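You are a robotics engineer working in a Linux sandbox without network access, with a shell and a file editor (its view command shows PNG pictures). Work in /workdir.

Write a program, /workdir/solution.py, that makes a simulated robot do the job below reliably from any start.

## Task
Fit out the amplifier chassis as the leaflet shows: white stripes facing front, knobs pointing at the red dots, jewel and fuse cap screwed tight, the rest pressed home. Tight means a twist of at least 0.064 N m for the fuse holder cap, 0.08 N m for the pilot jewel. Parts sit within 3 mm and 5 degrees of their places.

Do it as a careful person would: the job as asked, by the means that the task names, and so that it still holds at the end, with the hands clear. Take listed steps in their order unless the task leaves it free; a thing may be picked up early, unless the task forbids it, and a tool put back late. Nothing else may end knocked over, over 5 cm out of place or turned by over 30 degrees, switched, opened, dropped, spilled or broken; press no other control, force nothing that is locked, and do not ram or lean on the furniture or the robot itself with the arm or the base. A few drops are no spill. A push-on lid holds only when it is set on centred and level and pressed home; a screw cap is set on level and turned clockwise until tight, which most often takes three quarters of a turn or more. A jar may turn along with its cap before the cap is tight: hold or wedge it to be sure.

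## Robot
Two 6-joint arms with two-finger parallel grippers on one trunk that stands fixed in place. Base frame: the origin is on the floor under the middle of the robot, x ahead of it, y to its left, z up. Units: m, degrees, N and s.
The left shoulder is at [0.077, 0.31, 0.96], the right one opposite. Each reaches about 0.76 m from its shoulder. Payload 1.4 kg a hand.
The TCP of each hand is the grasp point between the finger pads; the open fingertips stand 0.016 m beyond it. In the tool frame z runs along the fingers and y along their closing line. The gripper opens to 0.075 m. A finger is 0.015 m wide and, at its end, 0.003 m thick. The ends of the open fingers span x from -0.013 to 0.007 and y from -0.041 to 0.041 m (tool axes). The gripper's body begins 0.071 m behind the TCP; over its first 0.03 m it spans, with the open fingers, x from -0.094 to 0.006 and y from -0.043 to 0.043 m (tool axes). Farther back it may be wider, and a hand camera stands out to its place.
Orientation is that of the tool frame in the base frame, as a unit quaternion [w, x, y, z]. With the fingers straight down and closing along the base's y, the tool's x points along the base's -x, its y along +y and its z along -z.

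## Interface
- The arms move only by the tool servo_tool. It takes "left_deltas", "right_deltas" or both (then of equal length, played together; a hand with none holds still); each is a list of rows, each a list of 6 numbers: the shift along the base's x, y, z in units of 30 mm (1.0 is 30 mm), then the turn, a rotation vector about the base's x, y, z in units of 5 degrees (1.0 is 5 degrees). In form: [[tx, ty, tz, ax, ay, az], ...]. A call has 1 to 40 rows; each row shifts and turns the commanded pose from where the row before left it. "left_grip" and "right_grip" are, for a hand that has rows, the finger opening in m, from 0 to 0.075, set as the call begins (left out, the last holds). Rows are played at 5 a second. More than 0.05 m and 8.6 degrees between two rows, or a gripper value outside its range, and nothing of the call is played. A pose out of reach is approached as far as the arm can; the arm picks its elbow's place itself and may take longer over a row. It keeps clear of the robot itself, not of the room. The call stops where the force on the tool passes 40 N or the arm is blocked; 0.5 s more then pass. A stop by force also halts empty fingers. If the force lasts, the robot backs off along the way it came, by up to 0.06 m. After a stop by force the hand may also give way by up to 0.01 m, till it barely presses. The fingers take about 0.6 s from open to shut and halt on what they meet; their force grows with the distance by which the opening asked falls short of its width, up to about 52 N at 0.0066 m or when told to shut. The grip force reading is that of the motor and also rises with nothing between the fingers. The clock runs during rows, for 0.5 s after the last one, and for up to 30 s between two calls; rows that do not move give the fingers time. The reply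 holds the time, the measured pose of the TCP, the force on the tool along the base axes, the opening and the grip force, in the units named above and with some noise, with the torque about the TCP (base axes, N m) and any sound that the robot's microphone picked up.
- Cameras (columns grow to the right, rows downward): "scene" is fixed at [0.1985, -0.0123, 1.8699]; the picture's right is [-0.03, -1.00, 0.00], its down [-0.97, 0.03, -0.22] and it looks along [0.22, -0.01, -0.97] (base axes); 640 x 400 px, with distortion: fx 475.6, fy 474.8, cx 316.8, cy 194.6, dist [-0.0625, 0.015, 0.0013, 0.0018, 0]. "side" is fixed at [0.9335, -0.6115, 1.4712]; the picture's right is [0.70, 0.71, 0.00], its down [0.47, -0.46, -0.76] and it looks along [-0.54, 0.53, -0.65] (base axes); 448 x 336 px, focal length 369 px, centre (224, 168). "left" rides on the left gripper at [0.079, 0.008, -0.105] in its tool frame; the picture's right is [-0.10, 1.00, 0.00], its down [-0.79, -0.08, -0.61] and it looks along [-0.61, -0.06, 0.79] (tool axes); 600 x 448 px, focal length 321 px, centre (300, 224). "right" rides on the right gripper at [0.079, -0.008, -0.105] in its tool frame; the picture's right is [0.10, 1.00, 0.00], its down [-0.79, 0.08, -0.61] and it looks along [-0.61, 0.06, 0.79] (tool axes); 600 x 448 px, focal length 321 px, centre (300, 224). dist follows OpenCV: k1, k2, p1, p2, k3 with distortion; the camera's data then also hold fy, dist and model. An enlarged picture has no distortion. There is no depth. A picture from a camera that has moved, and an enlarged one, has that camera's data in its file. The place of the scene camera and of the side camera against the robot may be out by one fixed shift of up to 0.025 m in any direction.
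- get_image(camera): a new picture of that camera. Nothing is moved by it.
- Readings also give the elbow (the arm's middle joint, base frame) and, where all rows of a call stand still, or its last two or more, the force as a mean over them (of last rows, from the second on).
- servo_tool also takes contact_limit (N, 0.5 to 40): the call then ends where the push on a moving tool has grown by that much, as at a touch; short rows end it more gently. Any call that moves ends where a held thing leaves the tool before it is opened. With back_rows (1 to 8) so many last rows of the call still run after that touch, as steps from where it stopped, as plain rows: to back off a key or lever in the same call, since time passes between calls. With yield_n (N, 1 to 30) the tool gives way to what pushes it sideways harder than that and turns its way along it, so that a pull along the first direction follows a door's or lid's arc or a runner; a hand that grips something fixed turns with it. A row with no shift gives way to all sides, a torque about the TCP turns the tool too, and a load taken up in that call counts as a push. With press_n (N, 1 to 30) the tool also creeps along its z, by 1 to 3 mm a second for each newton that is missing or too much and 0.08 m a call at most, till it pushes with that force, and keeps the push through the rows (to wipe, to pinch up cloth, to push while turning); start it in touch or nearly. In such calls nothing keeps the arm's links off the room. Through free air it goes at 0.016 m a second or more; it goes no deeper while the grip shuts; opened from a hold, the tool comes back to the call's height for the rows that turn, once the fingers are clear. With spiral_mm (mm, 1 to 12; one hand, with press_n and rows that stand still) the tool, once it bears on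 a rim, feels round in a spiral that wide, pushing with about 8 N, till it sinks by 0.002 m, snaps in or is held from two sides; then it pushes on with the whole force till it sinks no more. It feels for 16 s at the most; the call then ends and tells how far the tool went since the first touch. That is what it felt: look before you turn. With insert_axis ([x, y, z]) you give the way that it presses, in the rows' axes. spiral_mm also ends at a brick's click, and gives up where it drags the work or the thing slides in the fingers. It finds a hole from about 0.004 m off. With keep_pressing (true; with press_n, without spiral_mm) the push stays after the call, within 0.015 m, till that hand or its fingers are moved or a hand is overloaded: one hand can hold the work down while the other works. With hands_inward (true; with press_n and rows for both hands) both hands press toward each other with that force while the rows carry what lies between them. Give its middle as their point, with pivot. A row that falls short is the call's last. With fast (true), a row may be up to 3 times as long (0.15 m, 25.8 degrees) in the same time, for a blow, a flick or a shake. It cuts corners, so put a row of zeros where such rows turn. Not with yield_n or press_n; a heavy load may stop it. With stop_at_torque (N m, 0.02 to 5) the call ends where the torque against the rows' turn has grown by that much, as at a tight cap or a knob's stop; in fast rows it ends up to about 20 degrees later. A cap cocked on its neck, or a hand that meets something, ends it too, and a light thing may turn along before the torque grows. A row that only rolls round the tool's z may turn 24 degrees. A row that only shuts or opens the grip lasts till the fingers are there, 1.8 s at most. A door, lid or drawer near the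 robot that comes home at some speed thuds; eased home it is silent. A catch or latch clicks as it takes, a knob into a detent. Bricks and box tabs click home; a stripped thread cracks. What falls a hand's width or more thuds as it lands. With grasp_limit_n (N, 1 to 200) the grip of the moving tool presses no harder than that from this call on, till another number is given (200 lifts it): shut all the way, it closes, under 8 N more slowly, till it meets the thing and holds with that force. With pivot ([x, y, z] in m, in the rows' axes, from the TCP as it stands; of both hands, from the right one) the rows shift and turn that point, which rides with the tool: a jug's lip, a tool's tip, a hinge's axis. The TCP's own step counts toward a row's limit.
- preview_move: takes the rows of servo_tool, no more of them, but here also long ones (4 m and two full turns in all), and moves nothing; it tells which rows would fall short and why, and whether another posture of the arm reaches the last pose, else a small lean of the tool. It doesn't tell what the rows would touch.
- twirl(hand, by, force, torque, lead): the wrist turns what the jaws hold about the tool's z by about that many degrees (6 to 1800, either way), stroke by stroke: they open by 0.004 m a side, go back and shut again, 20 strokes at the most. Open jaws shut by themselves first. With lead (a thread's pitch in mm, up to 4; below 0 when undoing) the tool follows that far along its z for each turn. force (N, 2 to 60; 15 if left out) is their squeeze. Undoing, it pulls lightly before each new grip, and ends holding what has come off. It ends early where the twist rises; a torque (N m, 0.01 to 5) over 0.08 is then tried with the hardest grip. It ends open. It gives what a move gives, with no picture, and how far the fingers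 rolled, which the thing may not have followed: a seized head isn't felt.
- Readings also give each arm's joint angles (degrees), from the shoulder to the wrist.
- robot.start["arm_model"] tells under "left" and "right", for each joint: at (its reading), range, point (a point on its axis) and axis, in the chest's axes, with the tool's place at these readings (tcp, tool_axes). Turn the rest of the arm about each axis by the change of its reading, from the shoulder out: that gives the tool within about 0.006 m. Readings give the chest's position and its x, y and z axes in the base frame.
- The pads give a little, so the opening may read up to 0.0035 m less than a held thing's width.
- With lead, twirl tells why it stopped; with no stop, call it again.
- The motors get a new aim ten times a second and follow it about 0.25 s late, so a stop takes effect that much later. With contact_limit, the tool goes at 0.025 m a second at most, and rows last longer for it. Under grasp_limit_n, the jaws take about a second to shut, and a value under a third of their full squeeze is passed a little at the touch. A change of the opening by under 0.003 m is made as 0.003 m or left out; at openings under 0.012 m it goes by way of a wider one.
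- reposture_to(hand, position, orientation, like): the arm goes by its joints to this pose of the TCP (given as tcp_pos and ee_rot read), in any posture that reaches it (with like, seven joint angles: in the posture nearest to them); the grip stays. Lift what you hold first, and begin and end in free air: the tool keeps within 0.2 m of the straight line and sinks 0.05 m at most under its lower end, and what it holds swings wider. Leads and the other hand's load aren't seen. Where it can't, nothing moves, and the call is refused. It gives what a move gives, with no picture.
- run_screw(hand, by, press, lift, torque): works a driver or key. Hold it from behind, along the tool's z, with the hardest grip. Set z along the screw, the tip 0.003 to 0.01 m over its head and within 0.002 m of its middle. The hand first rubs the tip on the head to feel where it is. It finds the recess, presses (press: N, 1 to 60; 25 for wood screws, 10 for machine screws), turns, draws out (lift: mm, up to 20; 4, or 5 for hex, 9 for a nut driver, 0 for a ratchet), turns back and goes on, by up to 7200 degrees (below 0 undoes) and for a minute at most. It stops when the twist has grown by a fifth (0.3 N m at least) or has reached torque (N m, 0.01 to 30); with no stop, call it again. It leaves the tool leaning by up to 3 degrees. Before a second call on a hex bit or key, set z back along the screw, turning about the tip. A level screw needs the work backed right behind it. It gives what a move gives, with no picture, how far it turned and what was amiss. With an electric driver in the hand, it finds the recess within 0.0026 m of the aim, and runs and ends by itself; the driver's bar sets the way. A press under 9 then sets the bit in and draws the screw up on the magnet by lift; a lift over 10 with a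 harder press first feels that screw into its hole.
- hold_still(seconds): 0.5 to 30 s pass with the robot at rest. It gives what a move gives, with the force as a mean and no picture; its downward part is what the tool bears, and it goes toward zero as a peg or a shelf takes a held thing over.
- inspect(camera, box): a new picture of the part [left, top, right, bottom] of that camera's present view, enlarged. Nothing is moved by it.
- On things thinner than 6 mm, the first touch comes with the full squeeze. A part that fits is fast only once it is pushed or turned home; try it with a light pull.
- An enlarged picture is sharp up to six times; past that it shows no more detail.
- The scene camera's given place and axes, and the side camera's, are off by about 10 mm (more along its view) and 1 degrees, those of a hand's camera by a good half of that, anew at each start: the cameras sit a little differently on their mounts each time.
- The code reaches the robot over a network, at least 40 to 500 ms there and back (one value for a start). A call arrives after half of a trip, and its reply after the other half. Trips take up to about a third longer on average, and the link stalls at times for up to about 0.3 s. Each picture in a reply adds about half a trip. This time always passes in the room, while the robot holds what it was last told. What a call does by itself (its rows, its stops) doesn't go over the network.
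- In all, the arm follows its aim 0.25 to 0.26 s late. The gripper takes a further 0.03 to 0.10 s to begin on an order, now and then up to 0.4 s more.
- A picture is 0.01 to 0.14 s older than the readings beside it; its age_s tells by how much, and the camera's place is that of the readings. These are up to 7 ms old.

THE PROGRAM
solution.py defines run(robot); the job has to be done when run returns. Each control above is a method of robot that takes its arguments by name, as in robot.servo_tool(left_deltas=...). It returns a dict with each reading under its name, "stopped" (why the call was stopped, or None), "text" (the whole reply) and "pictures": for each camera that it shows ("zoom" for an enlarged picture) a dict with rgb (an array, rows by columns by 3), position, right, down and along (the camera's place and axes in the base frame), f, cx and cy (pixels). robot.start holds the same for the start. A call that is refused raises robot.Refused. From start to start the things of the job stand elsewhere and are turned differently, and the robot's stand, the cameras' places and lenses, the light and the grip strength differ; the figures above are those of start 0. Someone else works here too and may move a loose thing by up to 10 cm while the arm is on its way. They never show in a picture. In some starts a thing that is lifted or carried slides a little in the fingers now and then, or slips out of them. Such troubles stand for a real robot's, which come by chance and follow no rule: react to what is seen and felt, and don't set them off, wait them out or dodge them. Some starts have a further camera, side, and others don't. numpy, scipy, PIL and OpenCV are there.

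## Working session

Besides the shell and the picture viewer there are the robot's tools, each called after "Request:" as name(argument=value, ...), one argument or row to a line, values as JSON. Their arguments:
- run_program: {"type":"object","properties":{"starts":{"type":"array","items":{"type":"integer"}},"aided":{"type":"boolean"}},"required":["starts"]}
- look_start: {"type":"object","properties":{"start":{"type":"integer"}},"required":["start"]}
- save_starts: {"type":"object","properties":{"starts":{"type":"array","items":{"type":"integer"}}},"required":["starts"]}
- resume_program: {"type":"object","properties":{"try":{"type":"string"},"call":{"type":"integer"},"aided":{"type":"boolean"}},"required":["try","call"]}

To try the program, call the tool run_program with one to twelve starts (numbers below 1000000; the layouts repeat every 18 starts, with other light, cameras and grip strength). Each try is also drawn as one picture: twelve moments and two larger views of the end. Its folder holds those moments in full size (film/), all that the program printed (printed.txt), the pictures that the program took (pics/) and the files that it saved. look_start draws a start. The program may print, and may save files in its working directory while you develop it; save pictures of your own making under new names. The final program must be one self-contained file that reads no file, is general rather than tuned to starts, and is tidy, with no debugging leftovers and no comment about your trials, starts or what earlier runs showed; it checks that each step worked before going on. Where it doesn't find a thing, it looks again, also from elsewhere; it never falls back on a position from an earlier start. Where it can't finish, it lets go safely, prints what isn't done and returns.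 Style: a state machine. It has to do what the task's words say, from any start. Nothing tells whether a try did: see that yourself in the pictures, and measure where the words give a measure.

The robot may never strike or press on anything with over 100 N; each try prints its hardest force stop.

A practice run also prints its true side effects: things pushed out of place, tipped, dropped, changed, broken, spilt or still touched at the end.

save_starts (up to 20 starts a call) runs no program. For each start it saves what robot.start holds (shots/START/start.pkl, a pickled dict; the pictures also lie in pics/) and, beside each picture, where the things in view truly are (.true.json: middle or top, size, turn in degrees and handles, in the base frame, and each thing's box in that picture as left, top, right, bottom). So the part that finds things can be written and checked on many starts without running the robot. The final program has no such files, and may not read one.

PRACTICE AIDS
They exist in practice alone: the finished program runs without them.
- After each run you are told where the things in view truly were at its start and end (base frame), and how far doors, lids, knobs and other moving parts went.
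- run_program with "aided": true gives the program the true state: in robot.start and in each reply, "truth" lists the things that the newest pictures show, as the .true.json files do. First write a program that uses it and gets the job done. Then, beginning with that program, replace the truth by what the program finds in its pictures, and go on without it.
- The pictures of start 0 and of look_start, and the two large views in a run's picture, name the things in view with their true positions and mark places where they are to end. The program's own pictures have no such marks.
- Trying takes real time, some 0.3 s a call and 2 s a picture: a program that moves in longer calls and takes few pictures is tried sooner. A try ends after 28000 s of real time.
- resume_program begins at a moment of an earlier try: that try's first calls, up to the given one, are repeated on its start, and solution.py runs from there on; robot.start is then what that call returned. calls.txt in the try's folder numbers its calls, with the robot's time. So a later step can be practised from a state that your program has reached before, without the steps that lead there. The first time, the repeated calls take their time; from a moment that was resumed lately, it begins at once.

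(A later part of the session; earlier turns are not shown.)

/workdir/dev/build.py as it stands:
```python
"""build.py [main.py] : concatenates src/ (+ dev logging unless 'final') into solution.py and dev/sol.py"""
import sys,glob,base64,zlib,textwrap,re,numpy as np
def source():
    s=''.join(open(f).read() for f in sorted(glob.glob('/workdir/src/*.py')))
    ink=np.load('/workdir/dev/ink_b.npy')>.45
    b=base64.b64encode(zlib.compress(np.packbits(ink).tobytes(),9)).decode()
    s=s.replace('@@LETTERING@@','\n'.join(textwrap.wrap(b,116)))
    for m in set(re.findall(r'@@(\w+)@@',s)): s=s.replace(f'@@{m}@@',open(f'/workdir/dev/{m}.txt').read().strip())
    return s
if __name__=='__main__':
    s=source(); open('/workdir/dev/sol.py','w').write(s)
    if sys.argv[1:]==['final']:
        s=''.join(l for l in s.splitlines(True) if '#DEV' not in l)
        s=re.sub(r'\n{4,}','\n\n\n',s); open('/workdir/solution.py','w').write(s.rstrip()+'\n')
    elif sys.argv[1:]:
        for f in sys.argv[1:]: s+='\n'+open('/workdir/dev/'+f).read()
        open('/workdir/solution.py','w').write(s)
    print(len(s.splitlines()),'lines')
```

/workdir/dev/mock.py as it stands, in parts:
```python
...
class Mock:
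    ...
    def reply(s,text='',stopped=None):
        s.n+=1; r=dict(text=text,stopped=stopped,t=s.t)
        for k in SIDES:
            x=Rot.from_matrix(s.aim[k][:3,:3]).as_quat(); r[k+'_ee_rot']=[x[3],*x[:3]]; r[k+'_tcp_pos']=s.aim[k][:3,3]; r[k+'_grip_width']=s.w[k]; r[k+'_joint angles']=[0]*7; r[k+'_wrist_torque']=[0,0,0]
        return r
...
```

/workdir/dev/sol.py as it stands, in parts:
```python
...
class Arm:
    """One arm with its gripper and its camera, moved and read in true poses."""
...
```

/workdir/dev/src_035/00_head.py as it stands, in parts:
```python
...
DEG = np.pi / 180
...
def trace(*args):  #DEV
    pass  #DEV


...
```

```bash
cd /workdir/runs; show(){ n=$(grep -n "^!!.*$2" $1/trace.txt | head -1 | cut -d: -f1); echo "--- $1"; sed -n "$((n-$3)),$((n+$4))p" $1/trace.txt | grep -v -e refit -e drift | cut -c1-175; }; show 035_start118 '#113' 9 16; show 035_start121 '#92' 8 6; show 035_start119 '#176' 9 8; show 035_start123 '#596' 7 3; show 035_start123 '#693' 7 3
```

```text
--- 035_start118
== inspect rectifier tube #105 t=173
  bearings left 9 [0. 0. 0. 0. 0. 0.]
  seated rectifier tube [59.9 49.  59.6] ax [-0.   -0.01  1.  ] e0.19 c0.27 s1.00 moved [-0.1 -1.   3.1] 1d ERR [-0.1 -1.   2.6] tilt 1/0 yaw 22.0
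  stripe 0.15 at -65.5
  angle 140.0
== fasten rectifier tube #108 t=174
  stroke -90 of -140 left slant 49 [ 0.  1. 84.]
    approach 36 off [  15.8   -4.9   -9.3  110.8   72.3 -113.6]
    approach 23 off [   6.9   -9.    -1.1  110.8   72.4 -113.6]
!! Trouble something is in the hand's way #113 
== recover rectifier tube #113 t=182
== survey rectifier tube #115 t=184
== inspect rectifier tube #124 t=186
!! Trouble no place to look from #124 
== recover rectifier tube #124 t=186
== survey rectifier tube #125 t=189
== inspect rectifier tube #134 t=197
  bearings left 10 [-0.  -0.1 -0.  -0.  -0.   0. ]
  seated rectifier tube [59.5 49.8 57.6] ax [-0. -0.  1.] e0.24 c0.73 s0.99 moved [-0.5 -0.2  0.1] 0d ERR [-0.5 -0.2  0.6] tilt 0/0 yaw 23.0
  on rim rectifier tube [61.  49.8 67.9] ax [-0.01 -0.    1.  ] e0.09 c0.58 s1.00 moved [ 1.  -0.2 10.3] 1d ERR [ 1.  -0.2 10.9] tilt 1/0 yaw 23.0
  stripe 0.02 at -26.5
  angle 140.0
== fasten rectifier tube #137 t=203
  stroke -90 of -140 left slant 49 [ 0.  1. 59.]
--- 035_start121
  bearings left 9 [0. 0. 0. 0. 0. 0.]
  seated rectifier tube [59.7 50.2 59.2] ax [-0. -0.  1.] e0.18 c0.46 s1.00 moved [-0.3  0.2  2.7] 0d ERR [-0.3  0.2  2.2] tilt 0/0 yaw -161.0
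  stripe 0.18 at 70.0
  angle 140.0
== fasten rectifier tube #87 t=168
  stroke -85 of -140 left slant 49 [ 0.  1. 59.]
    approach 36 off [  18.    -8.4   -9.7  112.9   74.8 -114.6]
    approach 23 off [   9.6  -12.6    2.   112.6   73.8 -113.5]
!! Trouble something is in the hand's way #92 
== recover rectifier tube #92 t=178
== survey rectifier tube #94 t=180
== inspect rectifier tube #103 t=182
  bearings left 10 [-0.2  0.4  0.3 -0.   0.   0. ]
  seated rectifier tube [59.3 49.5 58. ] ax [-0.01 -0.    1.  ] e0.23 c0.75 s0.99 moved [-0.7 -0.5  0.7] 0d ERR [-0.7 -0.5  1. ] tilt 0/0 yaw -165.0
--- 035_start119
  stripe 1.37 at 7.5
  angle -0.5
== fasten rectifier tube #169 t=277
  stroke 1 of 1 left slant 49 [-1.  0. 59.]
    approach 36 off [-2.2 -0.3  2.3  0.1 -0.3  0.3]
    approach 23 off [ 0.2 -0.6  0.3 -0.1  0.  -0.2]
    approach 11 off [ 1.1  0.  -0.3 -0.1  0.  -0.1]
    approach 0 off [ 1.8  0.5  0.5 -0.   0.  -0. ]
  grip 48.9 of 36.8 off [-1.7  2.6 -6.5  0.4  0.8  0.1]
!! Trouble the fingers missed the part #176 
== recover rectifier tube #176 t=285
== survey rectifier tube #178 t=287
== inspect rectifier tube #187 t=294
  bearings right 12 [-0.  0.  0.  0. -0. -0.]
  seated rectifier tube [59.6 50.  57.5] ax [-0. -0.  1.] e0.25 c0.69 s0.99 moved [-0.4  0.   1.2] 0d ERR [-0.4  0.   0.5] tilt 0/0 yaw -90.0
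  on rim rectifier tube [60. 50. 69.] ax [ 0. -0.  1.] e0.09 c0.57 s0.99 moved [-0.   0.  12.7] 0d ERR [-0.  0. 12.] tilt 0/0 yaw -90.0
  stripe 1.54 at -4.5
--- 035_start123
  bead 3.7
  seen tube shield [ -52.1 -267.6  -25.4] ax [0.06 1.   0.  ] e0.29 c0.53 s1.00 moved [-0.1 -0.5  3.1] 0d ERR [-1.1 -0.6  3.6] tilt 90/90 yaw -4.0
    approach 36 off [ 0.8 -1.   0.9  0.4 -0.1 -0.3]
    approach 23 off [-0.9 -0.3 -2.1 -0.3  0.1  0.1]
    approach 11 off [ 0.2  2.   2.5 -0.1 -0.3  0.2]
    approach 0 off [ 7.5  4.6  8.4  0.3 -1.9  0.4]
!! Trouble something is in the hand's way #596 
== recover tube shield #596 t=893
== survey tube shield #598 t=896
--- 035_start123
== pick tube shield #688 t=1025
  bead 3.8
  seen tube shield [ 111.1 -259.9  -45. ] ax [ 0.16 -0.99  0.01] e0.39 c0.34 s1.00 moved [ 0.2 -1.5 -0.9] 1d ERR [ 1.1 -1.9 -0. ] tilt 89/90 yaw 10.0
    approach 36 off [-0.1 -1.1  1.6  0.2 -0.1 -0. ]
    approach 23 off [ 2.1 -0.4  4.1 -0.1 -0.5 -0.1]
    approach 11 off [ 8.3  2.7 15.9  0.8 -2.1  0.2]
!! Trouble something is in the hand's way #693 
== recover tube shield #693 t=1038
== survey tube shield #695 t=1041
```

```bash
cd /workdir/runs; sed -n 107,116p 035_start118/calls.txt | cut -c1-260; grep -n "search" 035_start122/trace.txt | head -17 | grep -e capac -e power -e preamp | cut -c1-160; grep -n "search power" 035_start118/trace.txt | head -2 | cut -c1-160; cat ../src/10_kin.py | sed -n 1,136p
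```

```text
107 173.9 s inspect
108 174.0 s inspect
109 178.6 s servo_tool
110 179.3 s reposture_to
111 180.6 s servo_tool
112 181.6 s servo_tool
113 182.3 s servo_tool
114 183.1 s servo_tool
115 183.9 s servo_tool
116 184.7 s servo_tool
22:  search can capacitor [-103.5  330.8   -2. ] ax [0. 0. 1.] e0.27 c0.83 s1.00 ERR [-2.5 -6.2 10. ] tilt 0/0 yaw -90.0
24:  search power tube [ 63.  255.4 -42.4] ax [ 0.15  0.99 -0.03] e0.33 c0.53 s1.00 ERR [-0.   0.4  0.6] tilt 92/92 yaw 165.0
25:  search power tube [-104.6  241.5    2.5] ax [0. 0. 1.] e0.27 c0.64 s1.00 ERR [-2.6 -5.5  9.5] tilt 0/0 yaw -90.0
34:  search preamp tube [-11.4 414.1 -47.6] ax [-1. -0.  0.] e0.36 c0.38 s1.00 ERR [0.6 0.1 0.4] tilt 90/90 yaw 179.0
35:  search preamp tube [-192.4  289.4  -13.5] ax [0. 0. 1.] e0.30 c0.62 s1.00 ERR [-1.4 -2.6  5.5] tilt 0/0 yaw -90.0
36:  search preamp tube [-192.8  229.8  -13.5] ax [0. 0. 1.] e0.30 c0.58 s1.00 ERR [-0.8 -2.2  5.5] tilt 0/0 yaw -90.0
24:  search power tube [ 70.4 216.7 -42. ] ax [-0.74 -0.68 -0.  ] e0.37 c0.78 s0.99 ERR [-0.6 -0.3  1. ] tilt 90/92 yaw -55.0
25:  search power tube [-81.6 260.4  -8.5] ax [0. 0. 1.] e0.22 c0.44 s1.00 ERR [ 0.4  0.4 -1.5] tilt 0/0 yaw -90.0
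# ---------------------------------------------------------------------------------------------
# Kinematics of one arm, from the point where its first axis is level with the shoulder
# ---------------------------------------------------------------------------------------------

SHOULDER, UPPER_ARM, WRIST, PALM, TCP_OFFSET = 0.02, 0.264, 0.074, 0.1663, 0.044
FOREARM, FOREARM_CRANK = np.hypot(0.245, 0.06), np.arctan2(0.06, 0.245)
# Joints: swivel, shoulder, elbow (0 = stretched), wrist pitch, wrist yaw, roll.
JOINT_LOW = np.array([-110, -40, 0, -88, -88, -118]) * DEG
JOINT_HIGH = np.array([110, 118, 161, 88, 88, 118]) * DEG
STIFFNESS = np.array([80, 80, 80, 10, 10, 10])
MOST_GIVE = np.array([10, 11, 10, 11, 11, 11]) * DEG


def link_frames(q):
    """Frames of the six links and of the tool for joint angles q."""
    swivel = turn(2, q[..., 0])
    upper = swivel @ shift(x=SHOULDER) @ turn(1, q[..., 1])
    fore = upper @ shift(z=UPPER_ARM) @ turn(1, q[..., 2])
    pitch = fore @ shift(z=FOREARM) @ turn(1, q[..., 3] + FOREARM_CRANK)
    yaw = pitch @ shift(z=WRIST) @ turn(0, -q[..., 4])
    roll = yaw @ turn(2, q[..., 5])
    return swivel, upper, fore, pitch, yaw, roll, roll @ shift(TCP_OFFSET, 0, PALM)


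def forward(q):
    return link_frames(q)[-1]


def inverse(tool):
    """Joint angles (elbow up) for tool poses; the elbow angle is below 0 where they are too far."""
    x, z = tool[..., :3, 0], tool[..., :3, 2]
    centre = tool[..., :3, 3] - PALM * z - TCP_OFFSET * x
    swivel = np.arctan2(centre[..., 1], centre[..., 0])
    out = np.stack([np.cos(swivel), np.sin(swivel), 0 * swivel], -1)
    dip = np.arctan2(-z[..., 2], (z * out).sum(-1))
    yaw = np.arcsin(np.clip(out[..., 0] * z[..., 1] - out[..., 1] * z[..., 0], -1, 1))
    reach = np.hypot(centre[..., 0], centre[..., 1]) - WRIST * np.cos(dip) - SHOULDER
    height = centre[..., 2] + WRIST * np.sin(dip)
    cosine = (reach ** 2 + height ** 2 - UPPER_ARM ** 2 - FOREARM ** 2) / (2 * UPPER_ARM * FOREARM)
    elbow = np.where(cosine > 1, 1 - cosine, np.arccos(np.clip(cosine, -1, 1)))
    shoulder = np.arctan2(reach, height) - np.arctan2(FOREARM * np.sin(elbow), UPPER_ARM + FOREARM * np.cos(elbow))
    pitch = wrap(dip + np.pi / 2 - shoulder - elbow - FOREARM_CRANK)
    level = -out * np.sin(dip)[..., None] - UP * np.cos(dip)[..., None]
    roll = np.arctan2((np.cross(level, x) * z).sum(-1), (level * x).sum(-1))
    return np.stack([swivel, shoulder, elbow, pitch, yaw, roll], -1)


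def jacobian(q):
    """The tool's shift and turn (rows) for a turn of each joint (columns)."""
    *links, tool = link_frames(q)
    axes = [links[0][..., :3, 2], *[link[..., :3, 1] for link in links[1:4]], -links[4][..., :3, 0], links[5][..., :3, 2]]
    return np.stack([np.concatenate([np.cross(axis, (tool - link)[..., :3, 3]), axis], -1)
                     for axis, link in zip(axes, links)], -1)


def joint_room(q):
    """The least angle between the joints and their limits; a nearly stretched elbow counts as one."""
    room = np.minimum(q - JOINT_LOW, JOINT_HIGH - q)
    room[..., 2] = np.minimum((q[..., 2] - 8 * DEG) / 2, room[..., 2])
    room[..., 4] -= 8 * DEG
    return room.min(-1)


def gravity_torques(q):
    """Rough torque of the links' weight on each joint, in N m."""
    links = link_frames(q)
    weights = [(1, 13.0, (0, 0, 0.13)), (2, 10.0, (0, 0, 0.125)), (3, 4.4, (0, 0, 0.037)),
               (4, 4.0, (0, 0, 0.02)), (5, 6.4, (0.004, 0, 0.07))]
    axes = [links[0][..., :3, 2], *[link[..., :3, 1] for link in links[1:4]], -links[4][..., :3, 0], links[5][..., :3, 2]]
    torques = np.zeros(q.shape)
    for link, weight, centre in weights:
        at = carry(links[link], centre)
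        for joint in range(1, link + 1):
            lever = at - links[joint][..., :3, 3]
            torques[..., joint] += weight * (lever[..., 0] * axes[joint][..., 1] - lever[..., 1] * axes[joint][..., 0])
    return torques


class ArmModel:
    """How the true arm differs from its readings, fitted to sightings of the chassis.

    The 30 numbers: the arm's base, the joints' zeros, the camera's mount, the joints' give under
    the arm's weight and their play under it.
    """
    MEAN = np.r_[np.zeros(18), np.array([0, .07, 0, .3, .25, 0, 0, 0, 0, .04, .07, .14]) * DEG]
    SPREAD = np.r_[.04, .04, .03, np.array([1.2, 1.2, 2.5, 1.2, 1, 1, 1.5, 2, 2]) * DEG, .003, .003, .005,
                   np.array([.5, .5, .5, .001, .03, .05, .15, .2, .001, .001, .001, .001, .03, .04, .05]) * DEG]
    BACKLASH = np.array([.095, 0, 0, 0, .03, .02]) * DEG

    def __init__(self, base, mount):
        self.nominal_base, self.nominal_mount = base, mount
        self.values = self.MEAN.copy()
        self.sightings = []

    @property
    def base(self):
        return self.nominal_base @ nudge(self.values[:6])

    @property
    def mount(self):
        return self.nominal_mount @ nudge(self.values[12:18])

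    def joint_error(self, torques):
        return self.values[6:12] + self.values[18:24] * torques + self.values[24:] * np.tanh(torques / .05)

    def tool(self, q, lag=0.0):
        """True tool pose at the motor angles q, the links lagging by `lag` within their backlash."""
        return self.base @ forward(q - lag + self.joint_error(gravity_torques(q)))

    def motor_angles(self, tool, exact=True):
        q = inverse(invert(self.base) @ tool)
        rough = q - self.values[6:12]
        return q - self.joint_error(gravity_torques(rough)) if exact else rough

    def reframe(self, motion):
        """Takes the model over into another frame."""
        self.nominal_base = motion @ self.nominal_base
        self.sightings = [(q, torques, seen @ invert(motion), weight) for q, torques, seen, weight in self.sightings]

    def learn(self, q, lag, camera, covariance):
        """Takes in a true pose of the hand camera, with its covariance in the camera's own axes."""
        noise = np.diag(np.r_[[.3 * MM] * 3, [.05 * DEG] * 3] ** 2)
        weight = np.linalg.cholesky(np.linalg.inv(covariance + noise)).T
        self.sightings.append((q - lag, gravity_torques(q), invert(camera), weight))
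        angles, torques, seen, weights = map(np.array, zip(*self.sightings[:16], *self.sightings[16:][-50:]))

        def misfit(scaled):
            self.values = self.MEAN + scaled * self.SPREAD
            off = seen @ self.base @ forward(angles + self.joint_error(torques)) @ self.mount
            six = np.c_[off[:, :3, 3], (off[:, [2, 0, 1], [1, 2, 0]] - off[:, [1, 2, 0], [2, 0, 1]]) / 2]
            errors = (weights @ six[..., None]).ravel()
            return np.r_[errors / (1 + (errors / 3) ** 2) ** .25, scaled]

        misfit(least_squares(misfit, (self.values - self.MEAN) / self.SPREAD, max_nfev=12, ftol=1e-3).x)
```

```bash
cd /workdir/runs; sed -n 96,107p 035_start118/calls.txt | tr '\n' ';'; echo; grep -n -B22 '^== inspect rectifier tube #105' 035_start118/trace.txt | grep -v refit | cut -c1-150; sed -n '/^def gap/,/^def /p' ../src/00_head.py; sed -n '/^def plan_stroke/,/^def plan_drag/p' ../src/60_plan.py; cat ../dev/only.py
```

```text
96 164.6 s servo_tool;97 165.5 s servo_tool;98 166.7 s servo_tool;99 167.7 s servo_tool;100 169.2 s servo_tool;101 170.4 s servo_tool;102 170.5 s inspect;103 170.6 s inspect;104 171.8 s servo_tool;105 172.9 s servo_tool;106 173.8 s servo_tool;107 173.9 s inspect;
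59-    sink 1.5 N [-0.2 -1.1  3.4]
60-    sink 1.5 N [-0.3 -1.1  3.6]
61-    eased [-0.2 -0.7  5.5]
62-    sink 4 N [-1.5 -2.6  2.3]
63-    eased [-0.6 -2.5  4.2]
64-    sink 8 N [-1.1 -3.6 -0.1]
65-    eased [-1.5 -2.1  8.2]
66-  held rectifier tube [57.  47.1 62.7] ax [ 0.   -0.01  1.  ] e0.17 c0.26 s1.00 moved [-0.3  0.5  0. ] 2d ERR [-1.  -1.9  1.7] tilt 1/2 yaw 22.0
67-  held rectifier tube [55.6 49.  82.5] ax [-0.02 -0.04  1.  ] e0.20 c0.26 s1.00 moved [0.8 1.  0.2] 2d ERR [ 0.6 -1.   2.5] tilt 2/2 yaw 22.0
68-    approach 13 off [-2.7 -1.7 -4.   0.2  0.8 -0.3]
69-    approach 7 off [ 0.   0.2  0.3 -0.3  0.1  0.1]
70-    approach 4 off [ 0.8  0.9 -3.2  0.1 -0.  -0.1]
71-    rubbed [-0.3  0.3] [ 1.2 -1.  -7.6]
72-  felt [ 1.2 -1.   4.9]
73-    sink 1.5 N [ 1.9 -0.1  4. ]
74-    sink 1.5 N [2.1 0.2 3.8]
75-    eased [2.7 0.9 4.6]
76-    sink 4 N [1.4 0.1 2.5]
77-    eased [2.4 1.5 5.3]
78-    sink 8 N [ 1.4 -1.1  0.3]
79-    eased [ 2.8 -0.1  7.1]
80-  held rectifier tube [60.9 50.1 60.9] ax [0.04 0.02 1.  ] e0.16 c0.33 s1.00 moved [-1.6 -0.2 -0.1] 2d ERR [-0.1  0.1  1.9] tilt 2/1 yaw 22.0
81:== inspect rectifier tube #105 t=173
def gap(start, end):
    """Shift and rotation vector, both in the outer axes, that lead from one pose to another."""
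    return np.r_[end[:3, 3] - start[:3, 3], rotation_vector(end[:3, :3] @ start[:3, :3].T)]


def advance(pose, six):
def plan_stroke(arms, grasps, part, angle, bench):
    """How to hold a part in its socket to press it and turn it by an angle, and how much of that one stroke does."""
    step, options = 5, []
    poses, solids = spun(part.pose, step), bench.solids(part)
    for arm in arms:
        costs = grasps.rate(arm, poses, solids) + grasps.slant_costs(50 * DEG)
        worst = costs + grasps.failure_costs(poses, part.failures)
        if part.kind is KNOB:
            worst[1:] = np.inf
        for count in range(1 + min(int(np.ceil(abs(angle) / DEG / step)), 36)):
            worst = np.maximum(worst, np.roll(costs, -int(np.sign(angle)) * count, 0))
            spin, grasp = np.unravel_index(np.argmin(worst), worst.shape)
            done = min(count * step * DEG, abs(angle))
            if np.isfinite(worst.min()) and (done or not angle):
                hold = Hold(arm, part, turn(2, spin * step * DEG) @ grasps.tools[grasp], grasps.widths[grasp])
                strokes = min(abs(angle), 2 * np.pi) / done if done else 0
                options.append((worst.min() + 1.2 * strokes, hold, np.sign(angle) * done))
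    if not options:
        raise Trouble("no way to take hold of it in its socket")
    return min(options, key=lambda option: option[0])[1:]


def plan_drag(arms, grasps, part, bench):
ONLY={}
if START==2:
    def _drop(self,kind,tilts,y,height):
        part=[p for p in self.bench.loose(kind) if p.pose is not None and not getattr(p,'used',0)][0]; part.used=1
        keep=self.bench.sockets; socket=[s for s in keep if s.kind is kind][0]
        self.study(part,self.scene)
        self.plan=plan_carry(self.arms,self.grasps[kind],[part],socket,self.bench)
        self.pick(); hold=self.hold
        if hold is None: self.pick(); hold=self.hold
        poses=(shift(-.17,y,TABLE+height)@turn(2,np.arange(0,360,15)*DEG)[:,None]@tilts).reshape(-1,4,4)
        c=rate(hold.arm,poses@hold.tool,hold.width,self.bench.solids())
        trace('DROP cost',c.min())
        hold.arm.move(hold.angles(poses[np.argmin(c)]),self.obstacles(hold.arm),hold.load)
        hold.arm.grip(.05); self.hold=None
        self.robot.hold_still(seconds=1.5)
        self.park(hold.arm)
        self.scene.shoot(np.array([(-.17+a,y+b,TABLE) for a in(-.07,.07) for b in(-.09,.09)]))
        trace('DROPPED',[(t['name'],(t['p']/MM).round(),t['tilt'],t['yaw'],t['size']) for t in truths() if t['name']==kind.name])
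    def _run(self):
        self.calibrate(); self.survey()
        for tilts,y,h in [(turn(0,np.array([50,-50])*DEG),-.02,.04),(turn(1,np.array([65,-65])*DEG),-.08,.07),(turn(0,np.array([30,-30])*DEG),-.14,.09)]:
            try: _drop(self,KNOB,tilts,y,h)
            except Trouble as t: trace('!!',t)
        _drop(self,FUSE,turn(1,np.array([40,-40])*DEG),.06,.02)
        for part in self.bench.parts:
            if part.pose is not None and part.kind is KNOB: self.study(part,self.scene)
        self.bench.sockets=[self.bench.sockets[i] for i in (10,14,15,16)]
        self.calibrate=self.survey
        _job_run(self)
    _job_run=Job.run; Job.run=_run
```

```bash
cd /workdir; sed -n '/^def rotation_vector/,/^def /p' src/00_head.py; cat > dev/x_roll.py <<'E'
ONLY={118:[0],121:[0]}
_play=Arm.play
def _p(self,steps,grip=None,**o):
    try: _play(self,steps,grip,**o)
    finally: trace('      play',self.side,ROBOT.n,len(steps),'q',(self.q/DEG).round(),'aimed',(self.aimed/DEG).round(),self.reply[self.side+'_joint angles'])
Arm.play=_p
E
python3 dev/build.py log.py x_roll.py
```

```text
def rotation_vector(matrix):
    skew = np.array([matrix[2, 1] - matrix[1, 2], matrix[0, 2] - matrix[2, 0], matrix[1, 0] - matrix[0, 1]]) / 2
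    sine = np.linalg.norm(skew)
    return skew * np.arctan2(sine, (np.trace(matrix[:3, :3]) - 1) / 2) / max(sine, 1e-12)


def frame(axes=np.eye(3), origin=(0, 0, 0)):
2556 lines
```

Request:
run_program(
  starts=[118,121],
  aided=true,
)

```text
start 118: the program ran to its end; ended at 279 s after 183 calls; force stops 0; side effects: none; picture: runs/036_start118/film.png
truly, at the start (base frame, m): mains fuse middle [0.463, -0.195, 0.761], turned -90.0 degrees; rectifier tube middle [0.611, 0.515, 0.759], turned 77.0 degrees; power tube middle [0.656, 0.267, 0.755], turned -55.0 degrees; power tube middle [0.503, 0.31, 0.791], turned -90.0 degrees; preamp tube middle [0.339, 0.358, 0.75], turned -90.0 degrees; preamp tube middle [0.469, 0.482, 0.75], turned -130.0 degrees; preamp tube middle [0.369, 0.462, 0.75], turned 179.0 degrees; tube shield middle [0.682, -0.169, 0.754], turned -116.0 degrees; tube shield middle [0.603, -0.148, 0.754], turned 92.0 degrees; tube shield middle [0.58, -0.335, 0.769], turned 137.0 degrees; can capacitor middle [0.503, 0.4, 0.786], turned -90.0 degrees; pilot bulb middle [0.463, -0.275, 0.76], turned -90.0 degrees; fuse holder cap middle [0.384, -0.215, 0.766], turned -27.0 degrees; pilot jewel middle [0.407, -0.314, 0.768], turned 36.0 degrees; pointer knob middle [0.525, -0.195, 0.765], turned -90.0 degrees; pointer knob middle [0.525, -0.255, 0.765], turned -90.0 degrees
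truly, at the end (base frame, m): rectifier tube middle [0.645, 0.1, 0.854], turned -90.0 degrees; power tube middle [0.656, 0.267, 0.755], turned -55.0 degrees; power tube middle [0.503, 0.31, 0.791], turned -90.0 degrees; preamp tube middle [0.339, 0.358, 0.75], turned -90.0 degrees; preamp tube middle [0.469, 0.482, 0.75], turned -130.0 degrees; preamp tube middle [0.369, 0.462, 0.75], turned 179.0 degrees; tube shield middle [0.682, -0.169, 0.754], turned -116.0 degrees; tube shield middle [0.603, -0.148, 0.754], turned 92.0 degrees; tube shield middle [0.58, -0.335, 0.769], turned 137.0 degrees; can capacitor middle [0.503, 0.4, 0.786], turned -90.0 degrees; pilot bulb middle [0.463, -0.275, 0.76], turned -90.0 degrees; fuse holder cap middle [0.384, -0.215, 0.766], turned -27.0 degrees; pilot jewel middle [0.407, -0.314, 0.768], turned 36.0 degrees; pointer knob middle [0.525, -0.195, 0.765], turned -90.0 degrees; pointer knob middle [0.525, -0.255, 0.765], turned -90.0 degrees; pointer knob middle [0.525, -0.315, 0.765], turned -90.0 degrees
The chassis is fitted out.

start 121: the program ran to its end; ended at 1328 s after 528 calls; force stops 0; side effects: none; picture: runs/036_start121/film.png
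truly, at the start (base frame, m): mains fuse middle [0.463, -0.195, 0.761], turned -90.0 degrees; rectifier tube middle [0.451, 0.47, 0.758], turned -4.0 degrees; power tube middle [0.665, 0.356, 0.755], turned -175.0 degrees; power tube middle [0.508, 0.311, 0.791], turned -87.0 degrees; preamp tube middle [0.367, 0.465, 0.75], turned 151.0 degrees; preamp tube middle [0.416, 0.351, 0.779], turned -87.0 degrees; preamp tube middle [0.325, 0.303, 0.75], turned -141.0 degrees; tube shield middle [0.649, -0.26, 0.754], turned -87.0 degrees; tube shield middle [0.659, -0.185, 0.754], turned -74.0 degrees; tube shield middle [0.574, -0.324, 0.77], turned 132.0 degrees; can capacitor middle [0.503, 0.401, 0.786], turned -87.0 degrees; pilot bulb middle [0.463, -0.275, 0.76], turned -90.0 degrees; fuse holder cap middle [0.403, -0.215, 0.766], turned -90.0 degrees; pilot jewel middle [0.403, -0.3, 0.772], turned -90.0 degrees; pointer knob middle [0.525, -0.195, 0.765], turned -90.0 degrees; pointer knob middle [0.506, -0.248, 0.765], turned 6.0 degrees
truly, at the end (base frame, m): mains fuse middle [0.463, -0.195, 0.761], turned -90.0 degrees; rectifier tube middle [0.704, -0.013, 0.759], turned -180.0 degrees; power tube middle [0.665, 0.356, 0.755], turned -175.0 degrees; power tube middle [0.508, 0.311, 0.791], turned -87.0 degrees; preamp tube middle [0.367, 0.465, 0.75], turned 151.0 degrees; preamp tube middle [0.416, 0.351, 0.779], turned -87.0 degrees; preamp tube middle [0.325, 0.303, 0.75], turned -141.0 degrees; tube shield middle [0.649, -0.26, 0.754], turned -87.0 degrees; tube shield middle [0.659, -0.185, 0.754], turned -74.0 degrees; tube shield middle [0.574, -0.324, 0.77], turned 132.0 degrees; can capacitor middle [0.503, 0.401, 0.786], turned -87.0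 degrees; pilot bulb middle [0.463, -0.275, 0.76], turned -90.0 degrees; fuse holder cap middle [0.403, -0.215, 0.766], turned -90.0 degrees; pilot jewel middle [0.403, -0.3, 0.772], turned -90.0 degrees; pointer knob middle [0.525, -0.195, 0.765], turned -90.0 degrees; pointer knob middle [0.506, -0.248, 0.765], turned 6.0 degrees
Not done: rectifier tube
```

```bash
cd /workdir/runs; grep -e '^!!' 036_start118/trace.txt; n=$(grep -n '^!!' 036_start118/trace.txt | head -1 | cut -d: -f1); sed -n "$((n-18)),$((n+3))p" 036_start118/trace.txt | cut -c1-200; echo; grep -e '^!!' -e '>>>' 036_start121/trace.txt | cut -c1-150 | head -8;  n=$(grep -n '^!!' 036_start121/trace.txt | head -1 | cut -d: -f1); sed -n "$((n-22)),$((n+14))p" 036_start121/trace.txt | cut -c1-200
```

```text
!! Trouble something is in the hand's way #127 
    eased [ 0.2 -0.5  4.3]
  held rectifier tube [59.2 49.8 59.1] ax [0.01 0.01 1.  ] e0.16 c0.27 s1.00 moved [-0.4  0.2  0. ] 0d ERR [ 0.2 -0.2  2.1] tilt 1/1 yaw 17.0
      play left 118 1 q [-33.  73.  24.  47.  48. 112.] aimed [-33.  73.  24.  48.  47. 112.] [33.3, 72.5, 0.0, 37.8, 47.6, 137.5, -112.4]
      play left 119 3 q [-37.  69.  24.  55.  48. 107.] aimed [-37.  68.  25.  55.  49. 107.] [37.2, 69.0, 0.0, 38.1, 55.5, 138.5, -106.8]
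== inspect rectifier tube #119 t=206
      play left 120 10 q [-37.  67.  25.  56.  48. 107.] aimed [-46.  46.  79.   3.  50.  74.] [37.2, 67.1, 0.0, 38.6, 56.2, 138.4, -106.9]
  bearings left 10 [-0.4  0.3  0.3 -0.  -0.   0. ]
  seated rectifier tube [60.4 49.8 54. ] ax [ 0.01 -0.    1.  ] e0.12 c0.22 s1.00 moved [ 0.4 -0.2 -2.5] 1d ERR [ 0.4 -0.2 -3. ] tilt 1/0 yaw 16.0
  stripe 0.25 at 66.0
  angle 140.0
== fasten rectifier tube #122 t=208
  stroke -90 of -140 left slant 49 [ 0.  1. 84.]
      play right 123 19 q [-80.  -4.  75.  60.  -0.   1.] aimed [-80.  -5.  75.  60.   0.  -0.] [-79.8, -4.4, 0.0, 88.7, 59.9, 90.0, 0.5]
      play left 125 30 q [-37.  76.   6.  69.  49. 110.] aimed [-29.  52.  38.  40.  38. -45.] [36.8, 76.9, 0.0, 17.8, 69.8, 139.0, -109.8]
      play left 126 2 q [-36.  81.  -0.  70.  49. 111.] aimed [-29.  54.  36.  39.  37. -44.] [35.7, 81.0, 0.0, 12.8, 70.8, 139.0, -111.1]
    approach 36 off [   9.6   -4.2   -9.6  110.4   74.9 -113.1]
      play left 127 22 q [-36.  81.  -0.  70.  49. 111.] aimed [-20.  30.  71.   7.  25. 161.] [35.7, 81.4, 0.0, 13.1, 69.8, 139.0, -111.2]
    approach 23 off [   1.7   -8.9   -6.   110.4   74.7 -113. ]
!! Trouble something is in the hand's way #127 
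== recover rectifier tube #127 t=216
      play left 128 1 q [-36.  81.  -0.  70.  49. 111.] aimed [-20.  30.  71.   7.  25. 161.] [35.7, 81.4, 0.0, 13.6, 69.7, 139.0, -111.2]
      play left 129 6 q [-36.  81.  -0.  70.  49. 111.] aimed [-40.  76.   3.  76.  50. 105.] [35.7, 80.8, 0.0, 14.9, 69.2, 139.0, -111.1]

!! Trouble the fingers missed the part #229 
      play left 218 3 q [ -8.  61.  33.  36. -40.  40.] aimed [ -8.  55.  40.  34. -37.  38.] [7.8, 61.4, 0.0, 47.1, 35.5, 50.2, -40.4]
== inspect rectifier tube #218 t=492
      play left 219 10 q [-28.  40.  51.  47.  19. -17.] aimed [-30.  38.  50.  51.  20. -20.] [27.7, 40.0, 0.0, 65.1, 47.2, 109.3, 17.3]
  bearings left 11 [-0.   0.1  0.   0.  -0.   0. ]
  seated rectifier tube [59.8 48.4 54.3] ax [-0.   -0.03  1.  ] e0.06 c0.01 s0.99 moved [-0.2 -1.6 -2. ] 2d ERR [-59.2 111.4  93.3] tilt 2/90 yaw -180.0
  stripe 0.03 at -36.0
  angle 140.0
== fasten rectifier tube #221 t=494
  stroke -90 of -140 left slant 49 [ 0.  1. 84.]
      play left 222 6 q [-27.  55.  37.  37.  37. -41.] aimed [-30.  53.  37.  41.  38. -43.] [27.4, 54.5, 0.0, 50.5, 37.5, 126.7, 40.9]
      play left 223 2 q [-27.  57.  35.  37.  36. -40.] aimed [-29.  55.  36.  39.  38. -42.] [26.9, 56.7, 0.0, 49.1, 36.6, 126.4, 40.3]
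    approach 36 off [ 12.6  11.1 -15.5  -0.1   0.2   0. ]
      play left 224 2 q [-27.  57.  34.  38.  37. -41.] aimed [-30.  55.  34.  41.  38. -43.] [27.3, 56.8, 0.0, 47.4, 38.4, 126.6, 40.8]
    approach 23 off [ 2.8  4.7  0.  -0.3  0.1  0.1]
      play left 225 2 q [-27.  59.  32.  38.  37. -41.] aimed [-29.  57.  32.  41.  38. -42.] [27.3, 58.7, 0.0, 45.4, 37.9, 126.9, 40.5]
    approach 11 off [ 0.6 -1.   1.5 -0.2 -0.4  0.2]
      play left 226 2 q [-27.  61.  29.  38.  37. -40.] aimed [-29.  59.  30.  41.  38. -41.] [26.7, 61.0, 0.0, 42.8, 38.2, 126.6, 39.8]
    approach 0 off [-1.  -2.9  0.8  0.2 -0.1 -0. ]
      play left 227 1 q [-26.  61.  29.  38.  36. -40.] aimed [-28.  59.  30.  41.  37. -41.] [26.4, 61.2, 0.0, 42.6, 38.1, 126.5, 39.6]
      play left 228 1 q [-26.  61.  29.  38.  36. -40.] aimed [-28.  58.  31.  40.  37. -41.] [26.5, 61.2, 0.0, 43.1, 37.8, 126.5, 39.6]
      play left 229 2 q [-26.  61.  29.  38.  36. -39.] aimed [-28.  58.  31.  40.  37. -41.] [26.4, 61.3, 0.0, 43.3, 37.7, 126.2, 39.1]
  grip 0.0 of 36.8 off [-0.6 -0.6 -4.2  0.4  0.5 -0.5]
!! Trouble the fingers missed the part #229 
== recover rectifier tube #229 t=505
      play left 230 1 q [-26.  61.  29.  38.  36. -39.] aimed [-28.  58.  31.  40.  37. -41.] [26.2, 61.2, 0.0, 43.1, 38.0, 125.8, 39.1]
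      play left 231 3 q [-27.  56.  37.  38.  36. -40.] aimed [-29.  53.  37.  41.  38. -42.] [27.3, 55.7, 0.0, 50.4, 37.6, 126.3, 40.2]
== survey rectifier tube #231 t=508
      play left 232 23 q [78. -3. 77. 56.  1. -2.] aimed [80. -5. 75. 60. -0.  0.] [-77.6, -2.6, 0.0, 90.5, 55.7, 91.5, 2.0]
  drift 64 [[0.0, -0.1], [-0.0, 0.1]]
== inspect rectifier tube #240 t=515
      play left 241 18 q [-12.   4. 112.  -1.  -6. -83.] aimed [-13.   4. 112.  -2.  -6. -83.] [12.3, 3.8, 0.0, 126.0, -1.2, 84.1, 83.2]
  bearings left 12 [-0.  -0.1 -0.2 -0.  -0.  -0. ]
  seated rectifier tube [58.3 49.1 55. ] ax [-0.03 -0.02  1.  ] e0.05 c0.04 s0.99 moved [-1.7 -0.9  0.1] 2d ERR [-60.7 112.1  94. ] tilt 2/90 yaw -180.0
  on rim rectifier tube [54.6 46.9 67.5] ax [ 0.01 -0.    1.  ] e0.06 c-0.02 s1.00 moved [-5.4 -3.1 12.6] 1d ERR [-64.4 109.9 106.5] tilt 1/90 yaw -180.0
== survey rectifier tube #243 t=522
      play left 244 18 q [80. -5. 76. 60. -0. -0.] aimed [80. -5. 75. 60. -0.  0.] [-80.0, -4.9, 0.0, 89.3, 59.7, 90.0, 0.1]
  drift 64 [[-0.0, -0.1], [-0.0, 0.1]]
```

```bash
cd /workdir/runs; awk '/^== pick/{f=1} f' 036_start121/trace.txt | grep -v -e refit -e approach -e drift -e sink -e eased -e bearings -e stripe | cut -c1-112 | head -75; cd ..; cat > dev/x_roll.py <<'E'
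ONLY={118:[0],121:[0]}
PATIENCE=12
_play=Arm.play
_seen=set()
def _p(self,steps,grip=None,**o):
    try: _play(self,steps,grip,**o)
    finally:
        trace('      play',self.side,ROBOT.n,len(steps),'q',(self.q/DEG).round(),'aimed',(self.aimed/DEG).round())
        for l in self.reply['text'].splitlines():
            key=re.sub(r'[-\d.]+','',l)[:60]
            if key not in _seen: _seen.add(key); trace('TEXT',ROBOT.n,l[:400])
Arm.play=_p
E
python3 dev/build.py log.py x_roll.py
```

```text
== pick rectifier tube #58 t=85
      play left 59 14 q [ 43.  27. 113.  -5. -45.  40.] aimed [ 43.  27. 113.  -5. -45.  40.] [-43.2, 26.6, 0.0,
  seen rectifier tube [-136.2  416.7  -34.1] ax [-0.96  0.23 -0.15] e0.09 c0.21 s1.00 moved [-1.2 -0.3 -2.1] 2d 
== survey rectifier tube #60 t=120
      play left 61 14 q [80. -5. 75. 60. -0.  0.] aimed [80. -5. 75. 60. -0.  0.] [-80.1, -4.8, 0.0, 89.0, 60.0,
  gone can capacitor e0.28 c0.81 s1.00
  gone power tube e0.32 c0.66 s1.00
  gone power tube e0.22 c0.59 s1.00
  gone tube shield e0.37 c0.69 s1.00
  gone tube shield e0.31 c0.69 s0.98
  gone tube shield e0.32 c0.65 s1.00
  gone pilot jewel e0.28 c0.70 s1.00
  gone pointer knob e0.20 c0.96 s1.00
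  gone pointer knob e0.22 c0.92 s1.00
  gone pointer knob e0.15 c0.93 s1.00
  gone fuse holder cap e0.47 c0.86 s1.00
  gone preamp tube e0.37 c0.60 s1.00
  gone preamp tube e0.33 c0.55 s1.00
  gone preamp tube e0.20 c0.59 s1.00
  gone pilot bulb e0.65 c0.96 s0.89
  gone mains fuse e0.49 c0.05 s0.80
  search can capacitor [-81.8 351.6 -12. ] ax [0. 0. 1.] e0.28 c0.82 s1.00 ERR [0.2 0.6 0. ] tilt 0/0 yaw -87.0
  search rectifier tube [ 79.8 316.6 -39.1] ax [-0.02 -1.    0.04] e0.12 c0.28 s1.00 ERR [ 213.8 -103.4    0.9] 
  search power tube [-76.5 261.5  -8.5] ax [0. 0. 1.] e0.22 c0.59 s1.00 ERR [ 0.5  0.5 -1.5] tilt 0/0 yaw -87.0
  search power tube [-157.   411.5  -22.4] ax [-0.66 -0.14  0.74] e0.10 c0.81 s1.00 ERR [-80.  150.5 -15.4] tilt
  search tube shield [  63.8 -310.   -44. ] ax [ 0.06 -1.   -0.01] e0.37 c0.70 s1.00 ERR [-0.2 -0.  -0. ] tilt 9
  search tube shield [  74.  -234.9  -44. ] ax [ 0.97  0.26 -0.02] e0.31 c0.70 s0.97 ERR [-0.   0.1 -0. ] tilt 9
  search tube shield [ -11.3 -373.8  -28. ] ax [-0.74 -0.68 -0.02] e0.34 c0.65 s1.00 ERR [-0.3  0.2  0. ] tilt 9
  search pilot jewel [-182.1 -350.6  -26. ] ax [0. 0. 1.] e0.28 c0.71 s1.00 ERR [-0.1 -0.6  0. ] tilt 0/0 yaw -9
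  search pointer knob [ -61.9 -365.6  -33. ] ax [0. 0. 1.] e0.21 c0.95 s1.00 ERR [ 17.1 -67.6   0. ] tilt 0/0 ya
  search pointer knob [ -62.  -245.5  -33. ] ax [0. 0. 1.] e0.21 c0.93 s1.00 ERR [-2.  -0.5  0. ] tilt 0/0 yaw -
  search pointer knob [ -78.5 -300.1  -33. ] ax [0. 0. 1.] e0.15 c0.93 s1.00 ERR [ 0.5 -2.1  0. ] tilt 0/0 yaw 6
  search fuse holder cap [-182.  -264.9  -32. ] ax [0. 0. 1.] e0.47 c0.86 s1.00 ERR [0.  0.1 0. ] tilt 0/0 yaw -
  search preamp tube [-218.4  415.3  -47.6] ax [-0.87  0.5   0.  ] e0.37 c0.58 s1.00 ERR [-0.4  0.3  0.4] tilt 9
  search preamp tube [-259.8  252.3  -47.4] ax [ 0.65 -0.76 -0.01] e0.33 c0.55 s1.00 ERR [ 0.2 -0.7  0.6] tilt 9
  search preamp tube [-169.3  301.7  -19.5] ax [0. 0. 1.] e0.20 c0.59 s1.00 ERR [-0.3  0.7 -0.5] tilt 0/0 yaw -8
  search pilot bulb [-122.1 -324.8  -38. ] ax [0. 0. 1.] e0.65 c0.95 s0.89 ERR [-0.1  0.2  0. ] tilt 0/0 yaw -90
  search mains fuse [-122.  -244.7  -37. ] ax [0. 0. 1.] e0.49 c0.05 s0.80 ERR [0.  0.3 0. ] tilt 0/0 yaw -90.0
== choose rectifier tube #69 t=126
  seen rectifier tube [ 78.5 317.6 -39.9] ax [-0.11 -0.99  0.  ] e0.08 c0.23 s1.00 moved [ 0.7  0.5 -0.5] 2d ERR
== survey rectifier tube #70 t=126
  gone can capacitor e0.28 c0.82 s1.00
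  gone power tube e0.23 c0.58 s1.00
  gone power tube e0.09 c0.82 s1.00
  gone tube shield e0.38 c0.70 s1.00
  gone tube shield e0.31 c0.70 s0.97
  gone tube shield e0.33 c0.65 s1.00
  gone pilot jewel e0.29 c0.70 s1.00
  gone pointer knob e0.20 c0.95 s1.00
  gone pointer knob e0.21 c0.94 s1.00
  gone pointer knob e0.16 c0.93 s1.00
  gone fuse holder cap e0.47 c0.87 s1.00
  gone preamp tube e0.36 c0.58 s1.00
  gone preamp tube e0.34 c0.56 s1.00
  gone preamp tube e0.19 c0.60 s1.00
  gone pilot bulb e0.65 c0.95 s0.89
  gone mains fuse e0.49 c0.05 s0.80
  search can capacitor [-81.8 351.6 -12. ] ax [0. 0. 1.] e0.28 c0.82 s1.00 ERR [0.2 0.6 0. ] tilt 0/0 yaw -87.0
  search rectifier tube none
  search power tube [-76.5 261.5  -8.5] ax [0. 0. 1.] e0.23 c0.58 s1.00 ERR [ 0.5  0.5 -1.5] tilt 0/0 yaw -87.0
  search power tube [-151.6  414.6  -28.6] ax [ 0.89  0.02 -0.46] e0.13 c0.73 s1.00 ERR [-74.6 153.6 -21.6] tilt
  search tube shield [  63.8 -309.9  -44. ] ax [ 0.06 -1.   -0.02] e0.38 c0.69 s1.00 ERR [-0.2  0.1  0. ] tilt 9
  search tube shield [  74.  -234.9  -44. ] ax [ 0.97  0.26 -0.01] e0.31 c0.71 s0.97 ERR [-0.   0.1 -0. ] tilt 9
  search tube shield [ -11.3 -373.8  -28.1] ax [-0.73 -0.68 -0.01] e0.32 c0.65 s1.00 ERR [-0.3  0.2 -0.1] tilt 9
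  search pilot jewel [-182.1 -350.5  -26. ] ax [0. 0. 1.] e0.29 c0.70 s1.00 ERR [-0.1 -0.5  0. ] tilt 0/0 yaw -9
  search pointer knob [ -62.1 -365.5  -33. ] ax [0. 0. 1.] e0.20 c0.95 s1.00 ERR [ 16.9 -67.5   0. ] tilt 0/0 ya
  search pointer knob [ -62.1 -245.5  -33. ] ax [0. 0. 1.] e0.21 c0.93 s1.00 ERR [-2.1 -0.5  0. ] tilt 0/0 yaw -
  search pointer knob [ -78.6 -299.7  -33. ] ax [0. 0. 1.] e0.17 c0.92 s1.00 ERR [ 0.4 -1.7  0. ] tilt 0/0 yaw 6
  search fuse holder cap [-181.8 -265.1  -32. ] ax [0. 0. 1.] e0.47 c0.87 s1.00 ERR [ 0.2 -0.1  0. ] tilt 0/0 ya
  search preamp tube [-218.3  415.2  -47.6] ax [-0.86  0.51 -0.  ] e0.36 c0.59 s1.00 ERR [-0.3  0.2  0.4] tilt 9
  search preamp tube [-260.   252.4  -47.5] ax [ 0.63 -0.78 -0.  ] e0.34 c0.55 s1.00 ERR [ 0.  -0.6  0.5] tilt 9
  search preamp tube [-169.2  301.7  -19.5] ax [0. 0. 1.] e0.19 c0.59 s1.00 ERR [-0.2  0.7 -0.5] tilt 0/0 yaw -8
  search pilot bulb [-122.1 -324.8  -38. ] ax [0. 0. 1.] e0.65 c0.95 s0.89 ERR [-0.1  0.2  0. ] tilt 0/0 yaw -90
  search mains fuse [-122.  -244.8  -37. ] ax [0. 0. 1.] e0.49 c0.04 s0.80 ERR [0.  0.2 0. ] tilt 0/0 yaw -90.0
== choose rectifier tube #77 t=126
2562 lines
```

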